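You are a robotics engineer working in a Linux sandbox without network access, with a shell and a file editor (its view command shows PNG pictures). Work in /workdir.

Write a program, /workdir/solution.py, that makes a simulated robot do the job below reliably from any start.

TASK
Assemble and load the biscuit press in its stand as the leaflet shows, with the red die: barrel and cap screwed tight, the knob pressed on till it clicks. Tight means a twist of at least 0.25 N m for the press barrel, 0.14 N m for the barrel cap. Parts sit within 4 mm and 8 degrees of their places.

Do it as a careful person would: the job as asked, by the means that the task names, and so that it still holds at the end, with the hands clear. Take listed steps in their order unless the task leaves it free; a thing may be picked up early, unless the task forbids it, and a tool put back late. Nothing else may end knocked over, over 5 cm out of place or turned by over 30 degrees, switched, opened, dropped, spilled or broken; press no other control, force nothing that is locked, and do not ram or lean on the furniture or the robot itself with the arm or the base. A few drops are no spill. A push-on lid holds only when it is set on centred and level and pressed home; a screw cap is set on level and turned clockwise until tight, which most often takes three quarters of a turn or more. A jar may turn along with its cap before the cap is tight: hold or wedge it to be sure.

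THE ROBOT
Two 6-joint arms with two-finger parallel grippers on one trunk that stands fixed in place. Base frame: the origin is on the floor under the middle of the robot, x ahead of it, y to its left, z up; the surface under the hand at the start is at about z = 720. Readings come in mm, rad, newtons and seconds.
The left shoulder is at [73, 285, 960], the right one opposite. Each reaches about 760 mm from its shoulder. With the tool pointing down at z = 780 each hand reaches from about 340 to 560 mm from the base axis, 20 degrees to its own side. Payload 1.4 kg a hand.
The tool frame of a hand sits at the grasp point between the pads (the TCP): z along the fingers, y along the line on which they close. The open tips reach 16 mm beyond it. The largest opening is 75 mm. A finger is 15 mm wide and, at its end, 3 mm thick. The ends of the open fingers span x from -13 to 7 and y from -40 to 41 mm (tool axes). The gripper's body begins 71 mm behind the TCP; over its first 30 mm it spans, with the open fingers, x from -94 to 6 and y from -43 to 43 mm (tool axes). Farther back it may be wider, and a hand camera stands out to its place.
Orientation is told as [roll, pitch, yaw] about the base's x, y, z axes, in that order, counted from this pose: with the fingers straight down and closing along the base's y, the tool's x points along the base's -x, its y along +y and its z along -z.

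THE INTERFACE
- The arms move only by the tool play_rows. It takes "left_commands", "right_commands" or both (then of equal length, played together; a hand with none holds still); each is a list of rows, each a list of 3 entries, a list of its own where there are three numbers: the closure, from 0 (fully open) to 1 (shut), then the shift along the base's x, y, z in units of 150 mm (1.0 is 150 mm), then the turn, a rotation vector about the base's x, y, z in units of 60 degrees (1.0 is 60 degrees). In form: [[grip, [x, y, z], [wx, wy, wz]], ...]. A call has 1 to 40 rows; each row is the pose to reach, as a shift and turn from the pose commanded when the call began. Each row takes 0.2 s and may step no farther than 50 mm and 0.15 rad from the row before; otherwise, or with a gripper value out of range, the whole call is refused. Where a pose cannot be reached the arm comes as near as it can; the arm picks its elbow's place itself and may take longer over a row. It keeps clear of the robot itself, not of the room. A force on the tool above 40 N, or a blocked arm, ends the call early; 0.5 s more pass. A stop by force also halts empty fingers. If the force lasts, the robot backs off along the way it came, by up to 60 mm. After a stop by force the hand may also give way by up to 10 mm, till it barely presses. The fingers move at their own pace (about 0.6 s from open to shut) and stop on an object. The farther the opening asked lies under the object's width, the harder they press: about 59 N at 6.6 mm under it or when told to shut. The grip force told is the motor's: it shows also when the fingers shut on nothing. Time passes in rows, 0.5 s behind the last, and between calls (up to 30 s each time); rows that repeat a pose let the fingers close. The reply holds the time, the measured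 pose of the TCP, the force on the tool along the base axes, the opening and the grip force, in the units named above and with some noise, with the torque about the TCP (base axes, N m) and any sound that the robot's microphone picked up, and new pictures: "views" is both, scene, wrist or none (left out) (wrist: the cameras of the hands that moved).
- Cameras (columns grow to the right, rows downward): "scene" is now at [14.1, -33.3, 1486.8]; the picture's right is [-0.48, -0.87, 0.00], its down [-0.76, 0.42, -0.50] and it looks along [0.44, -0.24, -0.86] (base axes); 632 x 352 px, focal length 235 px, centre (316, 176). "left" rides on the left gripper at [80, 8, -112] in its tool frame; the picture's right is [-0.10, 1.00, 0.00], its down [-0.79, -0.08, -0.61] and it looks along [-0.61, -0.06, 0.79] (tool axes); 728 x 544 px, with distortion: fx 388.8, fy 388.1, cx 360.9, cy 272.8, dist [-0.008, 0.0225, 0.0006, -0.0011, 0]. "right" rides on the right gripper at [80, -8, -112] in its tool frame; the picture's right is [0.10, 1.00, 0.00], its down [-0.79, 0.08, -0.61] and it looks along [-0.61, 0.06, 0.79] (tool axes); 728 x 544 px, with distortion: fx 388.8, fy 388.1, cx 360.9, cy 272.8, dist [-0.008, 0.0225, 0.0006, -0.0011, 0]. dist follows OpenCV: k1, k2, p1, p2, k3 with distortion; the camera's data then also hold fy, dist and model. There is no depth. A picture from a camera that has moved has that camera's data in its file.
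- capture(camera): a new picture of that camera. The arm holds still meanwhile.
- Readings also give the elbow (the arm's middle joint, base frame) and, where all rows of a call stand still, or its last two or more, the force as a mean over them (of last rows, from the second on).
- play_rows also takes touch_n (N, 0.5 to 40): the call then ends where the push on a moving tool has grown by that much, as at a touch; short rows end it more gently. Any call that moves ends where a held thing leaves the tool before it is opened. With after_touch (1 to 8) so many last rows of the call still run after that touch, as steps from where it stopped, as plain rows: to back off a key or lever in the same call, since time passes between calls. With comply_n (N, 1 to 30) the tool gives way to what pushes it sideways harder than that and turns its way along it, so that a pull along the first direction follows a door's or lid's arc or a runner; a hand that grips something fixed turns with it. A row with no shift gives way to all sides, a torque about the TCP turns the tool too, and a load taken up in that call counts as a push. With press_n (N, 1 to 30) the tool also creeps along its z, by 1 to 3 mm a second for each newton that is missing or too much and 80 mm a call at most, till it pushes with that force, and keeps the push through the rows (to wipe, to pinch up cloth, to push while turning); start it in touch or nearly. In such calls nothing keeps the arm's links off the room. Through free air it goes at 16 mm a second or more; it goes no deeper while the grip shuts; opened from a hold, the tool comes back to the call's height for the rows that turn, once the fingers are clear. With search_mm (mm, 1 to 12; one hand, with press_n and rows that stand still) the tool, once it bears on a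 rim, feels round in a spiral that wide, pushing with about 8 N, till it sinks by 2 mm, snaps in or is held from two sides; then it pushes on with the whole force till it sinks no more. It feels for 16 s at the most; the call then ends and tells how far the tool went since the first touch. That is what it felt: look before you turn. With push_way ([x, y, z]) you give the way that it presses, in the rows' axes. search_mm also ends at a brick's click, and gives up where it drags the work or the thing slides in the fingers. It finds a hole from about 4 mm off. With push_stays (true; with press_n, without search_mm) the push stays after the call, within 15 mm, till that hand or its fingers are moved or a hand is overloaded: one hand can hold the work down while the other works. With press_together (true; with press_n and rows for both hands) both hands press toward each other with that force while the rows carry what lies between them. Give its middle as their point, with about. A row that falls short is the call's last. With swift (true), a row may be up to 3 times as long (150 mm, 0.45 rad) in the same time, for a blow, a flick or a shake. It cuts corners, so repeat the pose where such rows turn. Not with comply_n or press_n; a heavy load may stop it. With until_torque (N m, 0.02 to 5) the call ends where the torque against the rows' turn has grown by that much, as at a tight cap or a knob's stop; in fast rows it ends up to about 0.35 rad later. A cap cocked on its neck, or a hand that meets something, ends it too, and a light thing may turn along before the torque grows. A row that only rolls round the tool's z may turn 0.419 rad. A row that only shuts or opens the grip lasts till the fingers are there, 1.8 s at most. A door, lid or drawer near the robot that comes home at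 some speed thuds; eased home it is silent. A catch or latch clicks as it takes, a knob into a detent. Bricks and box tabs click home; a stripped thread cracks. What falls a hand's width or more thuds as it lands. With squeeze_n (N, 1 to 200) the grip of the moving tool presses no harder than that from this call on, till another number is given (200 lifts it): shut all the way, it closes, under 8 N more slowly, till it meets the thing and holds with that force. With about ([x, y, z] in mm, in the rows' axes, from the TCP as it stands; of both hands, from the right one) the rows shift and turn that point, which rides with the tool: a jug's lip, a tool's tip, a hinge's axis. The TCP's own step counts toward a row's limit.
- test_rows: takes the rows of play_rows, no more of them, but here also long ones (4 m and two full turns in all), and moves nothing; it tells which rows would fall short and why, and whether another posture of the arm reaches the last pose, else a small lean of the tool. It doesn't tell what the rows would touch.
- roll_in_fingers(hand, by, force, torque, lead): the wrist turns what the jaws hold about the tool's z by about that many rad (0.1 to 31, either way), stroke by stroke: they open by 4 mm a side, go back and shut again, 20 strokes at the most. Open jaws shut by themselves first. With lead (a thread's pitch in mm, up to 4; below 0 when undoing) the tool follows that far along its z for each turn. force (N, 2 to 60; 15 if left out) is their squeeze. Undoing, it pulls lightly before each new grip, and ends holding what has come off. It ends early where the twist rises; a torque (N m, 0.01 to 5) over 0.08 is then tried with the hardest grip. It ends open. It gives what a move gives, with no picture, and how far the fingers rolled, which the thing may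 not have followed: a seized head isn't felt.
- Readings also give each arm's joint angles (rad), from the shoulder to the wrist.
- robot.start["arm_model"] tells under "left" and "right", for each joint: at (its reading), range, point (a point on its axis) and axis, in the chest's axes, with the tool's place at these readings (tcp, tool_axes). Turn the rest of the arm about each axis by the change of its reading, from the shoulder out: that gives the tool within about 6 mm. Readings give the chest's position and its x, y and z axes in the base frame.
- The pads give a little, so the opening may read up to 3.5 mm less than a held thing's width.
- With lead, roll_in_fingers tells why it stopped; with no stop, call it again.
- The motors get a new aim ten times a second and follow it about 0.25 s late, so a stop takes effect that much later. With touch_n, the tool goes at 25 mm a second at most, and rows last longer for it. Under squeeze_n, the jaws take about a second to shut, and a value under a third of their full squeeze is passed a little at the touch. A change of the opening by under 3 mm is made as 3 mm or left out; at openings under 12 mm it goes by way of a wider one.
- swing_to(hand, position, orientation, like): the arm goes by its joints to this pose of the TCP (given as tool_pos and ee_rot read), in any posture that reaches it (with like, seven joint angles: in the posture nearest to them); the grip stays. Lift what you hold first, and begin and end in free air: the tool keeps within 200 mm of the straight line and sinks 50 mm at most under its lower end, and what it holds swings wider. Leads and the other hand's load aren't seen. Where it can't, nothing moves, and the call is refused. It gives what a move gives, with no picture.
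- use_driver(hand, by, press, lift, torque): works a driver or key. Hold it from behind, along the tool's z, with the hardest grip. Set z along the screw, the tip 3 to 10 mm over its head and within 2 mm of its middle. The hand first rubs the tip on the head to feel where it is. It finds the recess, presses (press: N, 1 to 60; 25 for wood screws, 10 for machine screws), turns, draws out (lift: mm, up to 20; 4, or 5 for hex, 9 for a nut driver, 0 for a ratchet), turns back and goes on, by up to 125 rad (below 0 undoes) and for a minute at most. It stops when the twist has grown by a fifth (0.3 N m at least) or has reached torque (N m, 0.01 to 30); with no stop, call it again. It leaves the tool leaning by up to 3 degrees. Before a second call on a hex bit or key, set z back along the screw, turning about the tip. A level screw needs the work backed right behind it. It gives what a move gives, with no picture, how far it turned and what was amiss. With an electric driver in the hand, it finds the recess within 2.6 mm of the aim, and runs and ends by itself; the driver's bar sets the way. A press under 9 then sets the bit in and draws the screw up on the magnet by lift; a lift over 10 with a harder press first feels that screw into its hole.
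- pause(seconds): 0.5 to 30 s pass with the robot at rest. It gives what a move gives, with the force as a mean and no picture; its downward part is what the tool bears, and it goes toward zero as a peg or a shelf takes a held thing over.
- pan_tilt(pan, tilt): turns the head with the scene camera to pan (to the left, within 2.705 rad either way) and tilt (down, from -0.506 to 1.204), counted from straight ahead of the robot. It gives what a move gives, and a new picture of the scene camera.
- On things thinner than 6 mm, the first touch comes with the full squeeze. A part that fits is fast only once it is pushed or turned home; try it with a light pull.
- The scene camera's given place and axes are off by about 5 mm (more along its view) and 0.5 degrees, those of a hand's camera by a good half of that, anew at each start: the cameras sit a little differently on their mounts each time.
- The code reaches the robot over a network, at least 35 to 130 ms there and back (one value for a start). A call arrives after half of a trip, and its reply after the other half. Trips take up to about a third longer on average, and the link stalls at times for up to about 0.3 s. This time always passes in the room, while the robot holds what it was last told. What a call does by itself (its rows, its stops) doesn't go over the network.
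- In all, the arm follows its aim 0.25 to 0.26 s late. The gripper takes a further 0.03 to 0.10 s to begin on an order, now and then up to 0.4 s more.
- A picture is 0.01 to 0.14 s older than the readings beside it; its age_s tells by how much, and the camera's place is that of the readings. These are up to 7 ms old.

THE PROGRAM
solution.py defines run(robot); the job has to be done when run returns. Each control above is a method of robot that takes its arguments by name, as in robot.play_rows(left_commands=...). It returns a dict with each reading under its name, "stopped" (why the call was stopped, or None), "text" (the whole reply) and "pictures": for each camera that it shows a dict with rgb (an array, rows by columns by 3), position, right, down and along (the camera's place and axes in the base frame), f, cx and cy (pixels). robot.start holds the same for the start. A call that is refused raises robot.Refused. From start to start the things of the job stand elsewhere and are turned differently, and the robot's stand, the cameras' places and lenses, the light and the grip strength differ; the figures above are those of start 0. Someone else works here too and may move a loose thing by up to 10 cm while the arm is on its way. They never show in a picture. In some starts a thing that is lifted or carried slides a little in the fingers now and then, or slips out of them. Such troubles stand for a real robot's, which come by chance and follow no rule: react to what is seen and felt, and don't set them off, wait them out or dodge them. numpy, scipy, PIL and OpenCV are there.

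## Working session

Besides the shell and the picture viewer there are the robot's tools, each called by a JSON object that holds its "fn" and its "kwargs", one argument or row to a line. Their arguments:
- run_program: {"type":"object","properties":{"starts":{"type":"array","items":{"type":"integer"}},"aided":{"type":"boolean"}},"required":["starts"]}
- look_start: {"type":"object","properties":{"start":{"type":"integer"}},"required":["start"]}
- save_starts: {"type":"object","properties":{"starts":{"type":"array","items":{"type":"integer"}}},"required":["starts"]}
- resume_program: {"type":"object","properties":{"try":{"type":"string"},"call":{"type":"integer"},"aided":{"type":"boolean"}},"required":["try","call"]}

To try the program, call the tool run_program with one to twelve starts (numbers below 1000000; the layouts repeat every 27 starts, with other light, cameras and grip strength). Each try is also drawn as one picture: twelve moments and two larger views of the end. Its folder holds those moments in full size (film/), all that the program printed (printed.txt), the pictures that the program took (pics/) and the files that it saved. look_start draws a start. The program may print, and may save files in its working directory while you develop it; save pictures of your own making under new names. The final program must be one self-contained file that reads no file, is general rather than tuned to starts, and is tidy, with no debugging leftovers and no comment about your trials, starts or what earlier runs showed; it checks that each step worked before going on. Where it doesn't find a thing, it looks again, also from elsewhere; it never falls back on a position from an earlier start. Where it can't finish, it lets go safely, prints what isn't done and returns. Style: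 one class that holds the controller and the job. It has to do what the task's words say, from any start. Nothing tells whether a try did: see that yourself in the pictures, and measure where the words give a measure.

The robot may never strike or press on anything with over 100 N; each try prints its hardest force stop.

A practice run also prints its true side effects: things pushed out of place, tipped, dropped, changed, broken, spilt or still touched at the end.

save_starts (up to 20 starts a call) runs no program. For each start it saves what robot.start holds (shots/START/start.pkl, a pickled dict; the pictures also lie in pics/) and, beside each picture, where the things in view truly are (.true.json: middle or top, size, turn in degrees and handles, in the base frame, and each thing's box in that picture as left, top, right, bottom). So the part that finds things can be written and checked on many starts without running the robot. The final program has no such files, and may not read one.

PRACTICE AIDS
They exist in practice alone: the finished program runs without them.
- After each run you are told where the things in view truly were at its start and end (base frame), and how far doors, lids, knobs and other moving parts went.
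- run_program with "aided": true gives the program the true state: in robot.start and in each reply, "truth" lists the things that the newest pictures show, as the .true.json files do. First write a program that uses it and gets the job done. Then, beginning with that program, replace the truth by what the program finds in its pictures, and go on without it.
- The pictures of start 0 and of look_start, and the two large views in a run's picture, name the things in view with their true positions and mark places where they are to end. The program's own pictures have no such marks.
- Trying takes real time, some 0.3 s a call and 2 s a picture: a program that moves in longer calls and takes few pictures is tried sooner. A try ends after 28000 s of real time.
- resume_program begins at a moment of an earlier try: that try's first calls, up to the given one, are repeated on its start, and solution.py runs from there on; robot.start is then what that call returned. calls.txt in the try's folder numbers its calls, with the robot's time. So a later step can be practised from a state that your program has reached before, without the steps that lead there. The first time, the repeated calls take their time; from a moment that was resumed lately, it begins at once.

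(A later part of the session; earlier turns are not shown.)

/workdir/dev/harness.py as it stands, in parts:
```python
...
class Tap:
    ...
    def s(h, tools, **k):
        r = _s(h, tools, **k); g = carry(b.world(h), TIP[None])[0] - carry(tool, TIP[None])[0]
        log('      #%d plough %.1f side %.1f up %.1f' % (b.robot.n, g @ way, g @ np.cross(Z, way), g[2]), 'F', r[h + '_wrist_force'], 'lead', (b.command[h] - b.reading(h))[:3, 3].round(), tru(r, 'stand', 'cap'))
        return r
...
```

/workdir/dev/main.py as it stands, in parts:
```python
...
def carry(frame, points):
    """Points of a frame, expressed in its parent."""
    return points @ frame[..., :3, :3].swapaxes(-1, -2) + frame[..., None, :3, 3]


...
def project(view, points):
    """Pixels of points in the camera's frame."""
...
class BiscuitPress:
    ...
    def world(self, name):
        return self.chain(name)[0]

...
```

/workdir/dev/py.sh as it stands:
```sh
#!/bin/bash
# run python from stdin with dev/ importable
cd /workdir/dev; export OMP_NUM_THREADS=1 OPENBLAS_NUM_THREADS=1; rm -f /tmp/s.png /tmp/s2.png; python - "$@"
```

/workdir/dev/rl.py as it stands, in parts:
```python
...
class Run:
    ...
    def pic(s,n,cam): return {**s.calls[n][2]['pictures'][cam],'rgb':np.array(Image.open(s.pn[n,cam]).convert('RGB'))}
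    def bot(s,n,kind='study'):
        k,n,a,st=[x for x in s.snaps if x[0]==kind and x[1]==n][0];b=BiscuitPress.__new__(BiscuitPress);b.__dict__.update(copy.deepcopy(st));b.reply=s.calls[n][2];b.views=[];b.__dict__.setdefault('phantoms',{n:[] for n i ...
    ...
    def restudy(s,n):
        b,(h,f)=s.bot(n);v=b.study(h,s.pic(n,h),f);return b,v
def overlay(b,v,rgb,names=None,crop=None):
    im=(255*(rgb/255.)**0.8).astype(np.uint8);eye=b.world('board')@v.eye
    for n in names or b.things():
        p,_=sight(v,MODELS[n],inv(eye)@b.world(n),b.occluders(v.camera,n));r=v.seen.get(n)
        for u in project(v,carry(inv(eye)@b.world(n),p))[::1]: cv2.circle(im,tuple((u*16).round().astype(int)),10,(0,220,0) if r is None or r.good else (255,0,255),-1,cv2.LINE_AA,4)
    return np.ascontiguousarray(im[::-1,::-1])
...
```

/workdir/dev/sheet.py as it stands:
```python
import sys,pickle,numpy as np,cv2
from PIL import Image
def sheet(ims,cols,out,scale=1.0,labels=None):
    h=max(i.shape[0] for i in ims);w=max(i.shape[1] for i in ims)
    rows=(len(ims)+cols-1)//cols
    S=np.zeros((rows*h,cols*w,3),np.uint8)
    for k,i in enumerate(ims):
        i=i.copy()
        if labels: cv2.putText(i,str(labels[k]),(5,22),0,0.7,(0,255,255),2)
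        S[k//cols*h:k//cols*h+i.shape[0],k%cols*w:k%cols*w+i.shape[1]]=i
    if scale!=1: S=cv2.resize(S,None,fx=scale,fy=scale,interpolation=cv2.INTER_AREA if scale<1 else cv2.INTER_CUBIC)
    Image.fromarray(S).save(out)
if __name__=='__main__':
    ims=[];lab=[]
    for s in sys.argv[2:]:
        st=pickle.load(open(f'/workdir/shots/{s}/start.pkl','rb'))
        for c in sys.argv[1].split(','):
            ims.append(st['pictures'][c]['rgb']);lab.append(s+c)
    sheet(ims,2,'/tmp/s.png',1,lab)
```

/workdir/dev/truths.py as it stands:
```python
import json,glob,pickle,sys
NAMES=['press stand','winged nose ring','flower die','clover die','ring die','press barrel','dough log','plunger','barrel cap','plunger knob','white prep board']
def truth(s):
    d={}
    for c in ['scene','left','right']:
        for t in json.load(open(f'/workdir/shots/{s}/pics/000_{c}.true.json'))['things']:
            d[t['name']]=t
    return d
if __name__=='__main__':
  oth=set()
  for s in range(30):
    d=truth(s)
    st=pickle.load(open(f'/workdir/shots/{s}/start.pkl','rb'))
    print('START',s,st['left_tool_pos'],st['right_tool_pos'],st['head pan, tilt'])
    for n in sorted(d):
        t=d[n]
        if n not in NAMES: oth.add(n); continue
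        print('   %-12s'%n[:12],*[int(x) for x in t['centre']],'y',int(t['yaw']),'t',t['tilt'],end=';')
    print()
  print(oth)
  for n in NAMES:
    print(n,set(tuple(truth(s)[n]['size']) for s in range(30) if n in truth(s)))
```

View /tmp/s.png

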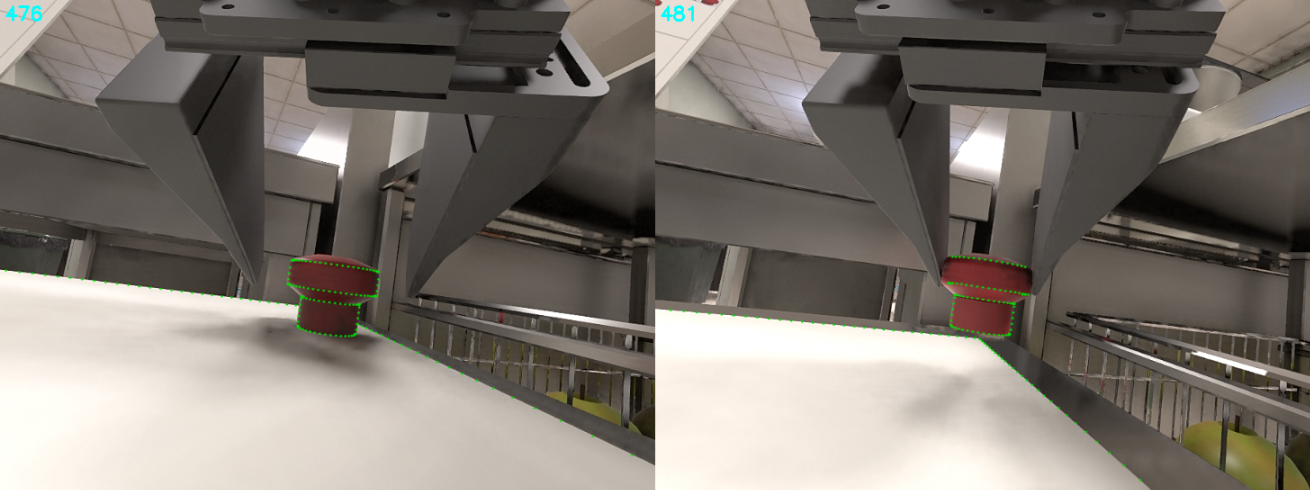

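```bash
cd /workdir/dev; ./py.sh <<'E'
from rl import *
np.set_printoptions(precision=1,suppress=True,linewidth=220)
r=Run(34,69)
last=None
for n in list(range(64,101))+list(range(117,860)):
    c=r.calls[n]; T={x['name']:x for x in c[2].get('truth',[])}
    if 'flower die' in T:
        d=T['flower die']; cur=(tuple(np.array(d['centre'])-T['winged nose ring']['centre']) if 'winged nose ring' in T else None,d['tilt'])
        if n<101 or abs(cur[1]-last[1])>2: print(n,c[0],len(c[1].get('left_commands',[])),c[1].get('views',''),c[2]['left_tool_pos'],c[2]['left_wrist_force'],c[2]['left_gripper_width'],np.array(cur[0]),cur[1]); last=cur
ims=[]
for n in (66,90,100,114):
    b,(h,eye)=r.bot(n,'studied');b0,v=r.restudy(n);v.eye=eye;rgb=r.pic(n,h)['rgb']
    u=project(v,carry(inv(b.world((h,'camera'))),b.world('ring')[None,:3,3]+(0,0,18)))[0]; x,y=(728-int(u[0]),544-int(u[1]))
    x=np.clip(x,110,618);y=np.clip(y,100,444)
    ims.append(np.ascontiguousarray(rgb[::-1,::-1][y-100:y+100,x-110:x+110])); ims.append(overlay(b,v,rgb)[y-100:y+100,x-110:x+110])
sheet(ims,4,'/tmp/s.png',1.9,[66,66,90,90,100,100,114,114])
E
grep -h -A1 "check_seat .* die" /workdir/runs/0{30,32,33,34}*/out.txt | grep -o " !\?die:[0-9./]*" | tr '\n' ' '
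```

```text
64 play_rows 1 wrist [394.0, 53.3, 819.2] [4.3, -4.8, -0.9] 47.0 [ 0.  2. 49.] 4
65 play_rows 9  [394.1, 51.1, 793.3] [-3.9, 4.3, 1.3] 47.0 [ 0. -1. 25.] 2
66 play_rows 1 wrist [392.5, 50.1, 792.2] [-6.2, 6.8, 0.1] 47.0 [-1. -1. 24.] 2
67 play_rows 9  [393.0, 49.4, 789.6] [6.6, -5.2, -0.9] 47.0 [-1.  0. 21.] 2
68 play_rows 9  [393.7, 52.3, 789.4] [-1.3, 1.3, -0.1] 47.0 [-1.  0. 21.] 2
69 play_rows 9  [393.7, 47.9, 790.2] [6.5, -6.3, -2.0] 47.0 [-1. -2. 21.] 2
70 play_rows 9  [393.8, 51.5, 790.4] [6.2, -5.1, -0.7] 47.0 [-2.  0. 22.] 2
71 play_rows 4  [393.4, 49.6, 785.9] [6.7, -5.7, 0.3] 47.0 [-1.  0. 18.] 2
72 play_rows 2  [394.0, 50.5, 792.0] [-1.8, 0.9, -1.4] 47.0 [-1. -1. 24.] 2
73 play_rows 1 wrist [394.4, 49.3, 793.4] [-0.5, 1.8, 0.3] 47.0 [ 0. -1. 25.] 2
74 play_rows 9  [394.9, 49.3, 791.9] [-6.8, 5.8, 0.5] 47.0 [ 1. -1. 25.] 2
75 play_rows 9  [394.3, 51.0, 791.1] [3.6, -3.9, -0.9] 47.0 [-1.  0. 23.] 3
76 play_rows 9  [392.9, 51.4, 788.7] [-5.7, 4.9, 0.7] 47.0 [-2.  0. 21.] 3
77 play_rows 9  [392.7, 52.4, 788.3] [-5.9, 4.7, -0.3] 47.0 [-3.  1. 21.] 3
78 play_rows 3  [392.9, 51.7, 785.7] [-7.5, 6.1, -0.1] 47.0 [-2.  0. 18.] 3
79 play_rows 25  [393.7, 49.3, 785.8] [-6.4, 5.5, 0.0] 47.0 [-1. -3. 18.] 2
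80 play_rows 25  [393.4, 49.1, 786.6] [3.5, -2.9, 0.1] 47.0 [-1. -2. 18.] 3
81 play_rows 25  [391.8, 48.3, 785.9] [4.9, -5.5, -1.2] 47.0 [-4. -3. 18.] 3
82 play_rows 2  [394.2, 49.1, 790.4] [-4.4, 2.9, -1.3] 47.0 [-1. -2. 23.] 2
83 play_rows 1 wrist [394.1, 48.8, 790.5] [-1.7, 1.8, -0.9] 47.0 [-1. -2. 23.] 2
84 play_rows 9  [395.9, 50.1, 791.2] [0.7, -0.5, 0.1] 47.0 [ 0.  0. 23.] 3
85 play_rows 9  [395.8, 51.5, 791.6] [3.9, -4.0, -1.1] 47.0 [ 0.  0. 24.] 3
86 play_rows 9  [395.0, 50.7, 791.0] [-0.7, 0.9, -0.7] 47.0 [-1.  0. 23.] 3
87 play_rows 9  [393.5, 51.5, 787.5] [1.3, -2.5, -0.7] 47.0 [-2.  1. 19.] 4
88 play_rows 3  [393.6, 52.0, 786.0] [3.8, -2.7, 0.7] 47.0 [-2.  1. 18.] 4
89 play_rows 2  [394.8, 52.7, 790.0] [1.7, -0.9, -1.6] 47.0 [-1.  1. 22.] 3
90 play_rows 1 wrist [395.1, 52.4, 790.4] [-0.7, -0.2, -1.3] 47.0 [-1.  1. 22.] 3
91 play_rows 9  [400.4, 48.0, 789.9] [-2.0, 2.5, -1.0] 47.0 [ 4. -2. 21.] 3
92 play_rows 9  [400.0, 48.3, 790.7] [-5.6, 4.2, 0.2] 47.0 [ 4. -2. 23.] 3
93 play_rows 9  [398.8, 51.2, 789.3] [0.1, 0.0, 0.2] 47.0 [ 3.  1. 21.] 3
94 play_rows 9  [400.3, 47.4, 790.9] [-1.7, 1.6, -0.2] 47.0 [ 4. -3. 23.] 2
95 play_rows 4  [399.0, 51.5, 785.1] [6.1, -5.3, 0.2] 47.0 [ 2.  1. 17.] 4
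96 play_rows 2  [392.5, 53.0, 785.0] [7.6, -4.6, -1.0] 47.0 [-1.  4. 17.] 4
97 play_rows 1  [393.0, 53.6, 784.6] [-2.6, 2.2, -1.0] 47.0 [-1.  4. 17.] 4
98 play_rows 1  [400.3, 60.2, 784.9] [0.3, 2.2, 0.6] 70.8 [1. 3. 5.] 33
99 play_rows 7  [393.2, 55.2, 841.0] [-5.5, 4.3, -0.6] 71.0 [1. 3. 5.] 33
100 play_rows 1 wrist [393.6, 54.8, 841.5] [-0.2, 0.8, 0.0] 71.0 [1. 3. 5.] 33
119 play_rows 6  [381.6, 52.9, 829.4] [0.1, 1.1, 1.1] 53.5 [1. 3. 4.] 29
122 play_rows 9  [381.5, 51.5, 833.1] [0.7, 1.9, -1.5] 53.5 [1. 2. 5.] 32
123 play_rows 5  [381.5, 51.2, 829.5] [-0.5, 1.8, 1.6] 53.5 [1. 3. 4.] 29
127 play_rows 3  [382.2, 52.1, 831.1] [-0.1, -0.1, -1.2] 53.5 [1. 1. 6.] 33
131 play_rows 5  [381.4, 51.8, 829.7] [-0.9, 2.6, 1.4] 53.5 [1. 2. 4.] 28
135 play_rows 9  [382.6, 51.5, 833.7] [-0.5, -1.0, -1.0] 53.5 [1. 2. 5.] 31
138 play_rows 5  [382.0, 50.9, 829.7] [-0.3, 0.9, 1.7] 53.5 [1. 2. 4.] 28
141 play_rows 25  [382.5, 50.8, 829.0] [-1.3, 4.9, 0.8] 53.5 [2. 1. 5.] 32
148 play_rows 5  [382.4, 50.4, 830.0] [0.2, 3.0, 0.8] 53.5 [2. 1. 4.] 29
154 play_rows 25  [382.7, 51.9, 828.9] [-1.0, 3.4, 1.3] 53.5 [2. 1. 5.] 32
157 play_rows 2  [382.1, 51.1, 832.6] [0.3, -1.4, -1.8] 53.5 [1. 0. 6.] 37
158 play_rows 1 wrist [382.2, 51.1, 833.3] [0.9, -1.5, -1.7] 53.5 [2. 1. 4.] 29
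168 play_rows 9  [381.0, 51.1, 833.4] [0.7, 2.3, -1.2] 53.5 [2. 1. 5.] 32
170 play_rows 5  [381.6, 51.2, 829.0] [0.1, 2.1, 1.6] 53.5 [2. 1. 4.] 29
171 play_rows 25  [381.3, 50.8, 829.2] [-0.4, 3.5, 1.6] 53.5 [2. 1. 5.] 33
174 play_rows 2  [382.5, 52.2, 831.5] [-0.8, 3.2, -0.8] 53.5 [1. 2. 6.] 36
176 play_rows 9  [381.7, 50.3, 832.7] [-0.2, 1.2, 0.0] 53.5 [2. 1. 5.] 31
189 play_rows 25  [381.7, 49.7, 829.2] [-0.4, 2.5, -0.6] 53.5 [1. 1. 6.] 35
193 play_rows 9  [383.4, 52.4, 830.4] [0.4, 0.1, -1.4] 53.5 [2. 2. 4.] 30
205 play_rows 25  [381.3, 51.0, 828.9] [-0.8, 3.3, -0.7] 53.5 [2. 2. 5.] 33
207 play_rows 25  [380.2, 51.0, 829.4] [-0.1, 4.1, -0.2] 53.5 [1. 2. 6.] 36
208 play_rows 2  [382.2, 51.7, 832.2] [-0.6, 0.1, -2.2] 53.5 [1. 2. 5.] 33
214 play_rows 6  [379.9, 49.7, 830.6] [0.7, 4.8, 0.8] 53.5 [2. 2. 4.] 30
222 play_rows 25  [379.4, 49.1, 830.8] [0.0, 2.9, 2.2] 53.5 [1. 2. 5.] 33
230 play_rows 6  [381.1, 49.3, 830.2] [-0.1, 3.7, 1.2] 53.5 [2. 2. 4.] 30
289 play_rows 9  [383.9, 69.1, 845.8] [-1.0, -0.5, -1.6] 53.0 [0. 1. 6.] 35
290 play_rows 5  [385.5, 69.9, 840.8] [0.6, 2.2, 3.1] 53.0 [2. 2. 4.] 29
292 play_rows 25  [386.0, 70.5, 841.1] [0.6, -0.3, -3.1] 53.0 [2. 2. 4.] 32
294 play_rows 2  [384.4, 68.9, 845.4] [-0.1, 0.6, -3.2] 53.0 [1. 1. 6.] 38
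296 play_rows 9  [383.4, 68.9, 847.1] [0.8, 0.3, -1.3] 53.0 [0. 1. 7.] 42
300 play_rows 6  [384.8, 69.8, 841.4] [0.9, 0.4, 0.8] 53.0 [3. 2. 5.] 34
301 play_rows 2  [385.1, 69.0, 845.8] [0.1, -0.7, -2.3] 53.0 [2. 1. 6.] 37
304 play_rows 6  [384.0, 69.9, 841.1] [1.1, 1.1, 1.8] 53.0 [3. 1. 4.] 33
306 play_rows 25  [384.9, 69.9, 840.2] [1.4, 1.9, 1.8] 53.0 [3. 2. 4.] 30
308 play_rows 2  [384.3, 70.9, 846.7] [1.0, -1.2, -2.2] 53.0 [1. 1. 6.] 37
319 play_rows 9  [383.7, 71.4, 846.5] [1.5, -2.0, -1.2] 53.0 [1. 1. 6.] 40
320 play_rows 9  [386.1, 71.5, 844.4] [1.7, -0.6, 0.1] 53.0 [2. 1. 5.] 37
336 play_rows 9  [382.6, 70.5, 846.3] [0.9, -0.5, 0.1] 53.0 [0. 1. 7.] 40
338 play_rows 7  [380.0, 69.8, 843.0] [3.3, -0.1, 0.7] 53.0 [1. 1. 6.] 37
340 play_rows 25  [380.9, 70.2, 841.9] [3.1, -0.8, -0.2] 53.0 [1. 1. 5.] 34
346 play_rows 9  [382.8, 69.5, 845.8] [0.7, -0.8, 0.4] 53.0 [1. 1. 6.] 37
348 play_rows 7  [381.6, 69.4, 841.5] [1.2, 1.1, 2.6] 53.0 [3. 1. 4.] 30
352 play_rows 9  [383.4, 69.7, 844.5] [0.8, -0.5, -0.1] 53.0 [2. 1. 6.] 34
356 play_rows 25  [380.7, 69.1, 841.9] [2.7, 1.8, 0.9] 53.0 [2. 1. 5.] 30
361 play_rows 9  [384.7, 72.0, 845.6] [1.6, -0.8, -1.4] 53.0 [2. 1. 6.] 33
365 play_rows 1  [383.0, 70.8, 846.4] [1.9, -0.8, -2.5] 53.0 [1. 1. 6.] 37
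370 play_rows 9  [381.5, 71.6, 847.2] [1.3, 0.0, -0.1] 53.0 [1. 1. 7.] 41
371 play_rows 8  [379.4, 70.2, 842.5] [3.1, 0.0, 1.7] 53.0 [2. 1. 5.] 37
377 play_rows 9  [381.1, 70.2, 846.1] [1.4, 1.0, 0.9] 53.0 [0. 1. 7.] 40
384 play_rows 9  [382.1, 69.0, 844.4] [2.1, -0.1, -3.2] 53.0 [1. 1. 6.] 37
394 play_rows 9  [383.1, 69.4, 843.9] [1.2, 0.0, -0.2] 53.0 [2. 1. 5.] 34
400 play_rows 1 wrist [381.1, 67.9, 847.1] [0.6, 0.2, -2.0] 53.0 [1. 0. 6.] 37
401 play_rows 4  [372.4, 68.7, 863.1] [1.4, -0.9, -3.7] 53.0 [3. 0. 5.] 31
455 play_rows 2  [392.8, 51.3, 842.9] [-1.0, 0.7, -2.5] 53.5 [1. 0. 6.] 38
457 play_rows 9  [393.3, 51.6, 842.5] [1.1, -1.2, -0.5] 53.5 [3. 1. 5.] 32
460 play_rows 6  [392.9, 50.4, 838.7] [3.2, 0.1, 0.7] 53.5 [3. 1. 4.] 29
461 play_rows 2  [392.5, 51.4, 842.5] [-5.2, 3.6, -1.5] 53.5 [2. 1. 5.] 32
466 play_rows 6  [392.7, 51.1, 838.0] [3.3, -0.7, 1.4] 53.5 [3. 1. 4.] 29
470 play_rows 2  [392.8, 52.9, 841.0] [-4.4, 2.9, -1.1] 53.5 [1. 0. 7.] 37
473 play_rows 9  [393.3, 51.5, 841.6] [2.1, -0.5, -0.6] 53.5 [2. 1. 5.] 32
482 play_rows 7  [391.7, 51.6, 838.2] [3.6, -0.7, 0.5] 53.5 [2. 1. 4.] 29
486 play_rows 2  [393.0, 53.3, 839.8] [-4.6, 3.1, -1.2] 53.5 [1. 0. 6.] 36
489 play_rows 9  [393.4, 51.8, 840.3] [-1.6, 0.4, -1.8] 53.5 [1. 0. 6.] 33
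491 play_rows 9  [392.5, 51.5, 840.5] [-1.7, 0.3, -1.9] 53.5 [2. 0. 5.] 30
503 play_rows 2  [392.4, 52.1, 841.7] [-2.4, 2.2, -2.0] 53.5 [3. 0. 5.] 33
506 play_rows 8  [391.1, 52.3, 838.2] [3.5, -1.1, 0.9] 53.5 [3. 0. 4.] 30
517 play_rows 2  [389.7, 52.2, 842.1] [-3.9, 2.9, -1.8] 53.5 [2. 0. 5.] 34
520 play_rows 9  [391.2, 51.8, 841.5] [0.2, 0.9, -0.8] 53.5 [3. 0. 5.] 31
525 play_rows 1 wrist [390.2, 51.7, 842.1] [-1.1, 1.6, -1.0] 53.5 [2. 0. 5.] 34
528 play_rows 9  [391.6, 51.0, 840.3] [1.1, -0.1, -0.2] 53.5 [3. 0. 4.] 31
533 play_rows 25  [388.3, 51.2, 837.2] [3.7, -1.1, 1.4] 53.5 [2. 1. 4.] 26
534 play_rows 2  [389.1, 51.0, 840.6] [-2.7, 3.1, -1.6] 53.5 [1. 1. 6.] 31
541 play_rows 2  [391.1, 49.3, 841.4] [-1.7, 1.4, -1.1] 53.5 [1. 0. 6.] 34
543 play_rows 4  [384.1, 49.2, 864.7] [-2.1, 2.0, -2.9] 53.5 [2. 1. 5.] 30
594 play_rows 3  [387.5, 53.2, 843.2] [-4.5, 1.8, -1.5] 53.8 [2. 1. 5.] 34
596 play_rows 9  [387.6, 54.0, 843.4] [0.7, 0.8, -1.1] 53.8 [2. 1. 4.] 31
610 play_rows 2  [387.7, 54.3, 841.8] [-1.1, 1.0, -1.5] 53.8 [0. 1. 7.] 37
611 play_rows 1 wrist [387.9, 54.2, 841.9] [-0.2, 1.2, -1.7] 53.8 [1. 1. 5.] 32
616 play_rows 6  [387.1, 53.0, 838.5] [4.3, -1.1, 0.6] 53.8 [3. 1. 4.] 29
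617 play_rows 2  [387.4, 54.3, 842.4] [-0.6, 1.1, -1.4] 53.8 [2. 1. 5.] 34
619 play_rows 9  [387.6, 53.8, 842.0] [0.8, -0.4, -0.9] 53.8 [3. 1. 5.] 31
627 play_rows 2  [386.1, 53.6, 841.6] [-0.4, 0.6, -1.6] 53.8 [1. 1. 7.] 38
629 play_rows 9  [387.8, 52.7, 841.3] [1.3, -0.4, -1.3] 53.8 [2. 1. 5.] 32
641 play_rows 2  [387.8, 54.5, 841.2] [-5.2, 2.8, -1.2] 53.8 [1. 1. 7.] 37
643 play_rows 9  [388.5, 55.7, 841.5] [1.9, -0.7, -0.1] 53.8 [2. 1. 4.] 31
657 play_rows 2  [387.7, 54.7, 841.2] [-0.1, 1.4, -1.0] 53.8 [1. 1. 6.] 37
659 play_rows 9  [388.5, 55.1, 841.0] [3.5, -2.3, -0.6] 53.8 [2. 1. 5.] 33
660 play_rows 9  [385.7, 54.7, 842.5] [-3.6, 4.0, -1.2] 53.8 [1. 1. 6.] 36
663 play_rows 8  [384.0, 55.0, 838.6] [-1.3, 2.6, 0.6] 53.8 [2. 1. 4.] 30
664 play_rows 2  [386.8, 54.8, 841.3] [-1.5, 0.5, -1.4] 53.8 [1. 1. 5.] 34
666 play_rows 9  [387.8, 53.5, 840.2] [0.5, 0.0, -0.8] 53.8 [2. 1. 5.] 31
674 play_rows 2  [386.8, 54.5, 841.5] [-4.8, 2.9, -1.1] 53.8 [0. 0. 7.] 38
680 play_rows 8  [386.4, 53.3, 837.9] [3.1, -0.2, 1.3] 53.8 [2. 1. 5.] 30
681 play_rows 2  [386.4, 53.3, 840.7] [-2.3, 2.8, -0.7] 53.8 [1. 1. 6.] 35
683 play_rows 4  [383.7, 53.2, 864.2] [-0.5, -1.0, -3.5] 53.8 [2. 1. 5.] 31
720 play_rows 25  [392.7, 53.5, 836.8] [3.1, -1.8, -0.9] 53.8 [2. 1. 4.] 28
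723 play_rows 3  [390.2, 52.5, 840.9] [1.1, -0.8, -2.1] 53.8 [1. 0. 6.] 31
725 play_rows 9  [388.4, 51.3, 842.9] [-0.5, -0.3, -0.7] 53.8 [2. 0. 5.] 28
744 play_rows 6  [389.7, 52.0, 837.8] [2.6, -1.2, 2.6] 53.8 [3. 0. 4.] 25
770 play_rows 25  [388.9, 54.1, 835.9] [2.6, -1.6, -1.0] 53.8 [2. 0. 4.] 28
771 play_rows 3  [388.8, 52.8, 839.9] [-3.5, 2.6, -1.1] 53.8 [1. 0. 6.] 33
774 play_rows 7  [389.3, 52.4, 836.7] [3.1, -1.9, -0.3] 53.8 [2. 0. 4.] 27
775 play_rows 2  [390.0, 53.8, 840.2] [-0.2, -0.5, -1.9] 53.8 [1. 0. 6.] 31
777 play_rows 9  [389.6, 53.4, 840.4] [-3.1, 1.8, -1.7] 53.8 [2. 0. 5.] 27
785 play_rows 2  [387.5, 51.6, 840.6] [-3.6, 3.1, -1.5] 53.8 [2. 0. 5.] 30
790 play_rows 8  [388.0, 53.6, 838.4] [3.2, -2.6, 1.9] 53.8 [2. 0. 4.] 27
798 play_rows 25  [385.3, 55.7, 839.9] [-0.2, 0.3, 2.7] 53.8 [2. 0. 4.] 24
801 play_rows 3  [388.2, 52.7, 840.0] [-2.9, 2.5, -1.8] 53.8 [1. 0. 6.] 32
807 play_rows 8  [386.4, 53.8, 837.9] [2.3, -1.1, 0.2] 53.8 [2. 0. 4.] 26
808 play_rows 2  [387.7, 53.9, 840.7] [-1.6, 1.4, -1.5] 53.8 [1. 0. 6.] 29
812 play_rows 8  [385.2, 53.4, 836.3] [2.4, -1.5, -0.1] 53.8 [-1.  1. -3.] 0
 die:0.65/0  die:0.78/2  die:0.64/1  die:0.69/0  die:0.68/0  die:0.83/1  die:0.76/2  die:0.76/2  die:0.71/2  die:0.58/1  die:0.63/0  die:0.69/1  die:0.58/1  die:0.56/0  die:0.72/2  die:0.76/3  die:0.59/0  die:0.66/1  die:0.59/0  die:0.65/1  die:0.59/0  die:0.58/1  die:0.84/0  die:0.74/1  die:0.70/3  die:0.37/7  die:0.62/1  die:0.68/0  die:0.54/0  die:0.70/0  die:0.74/2  die:0.58/1 
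```

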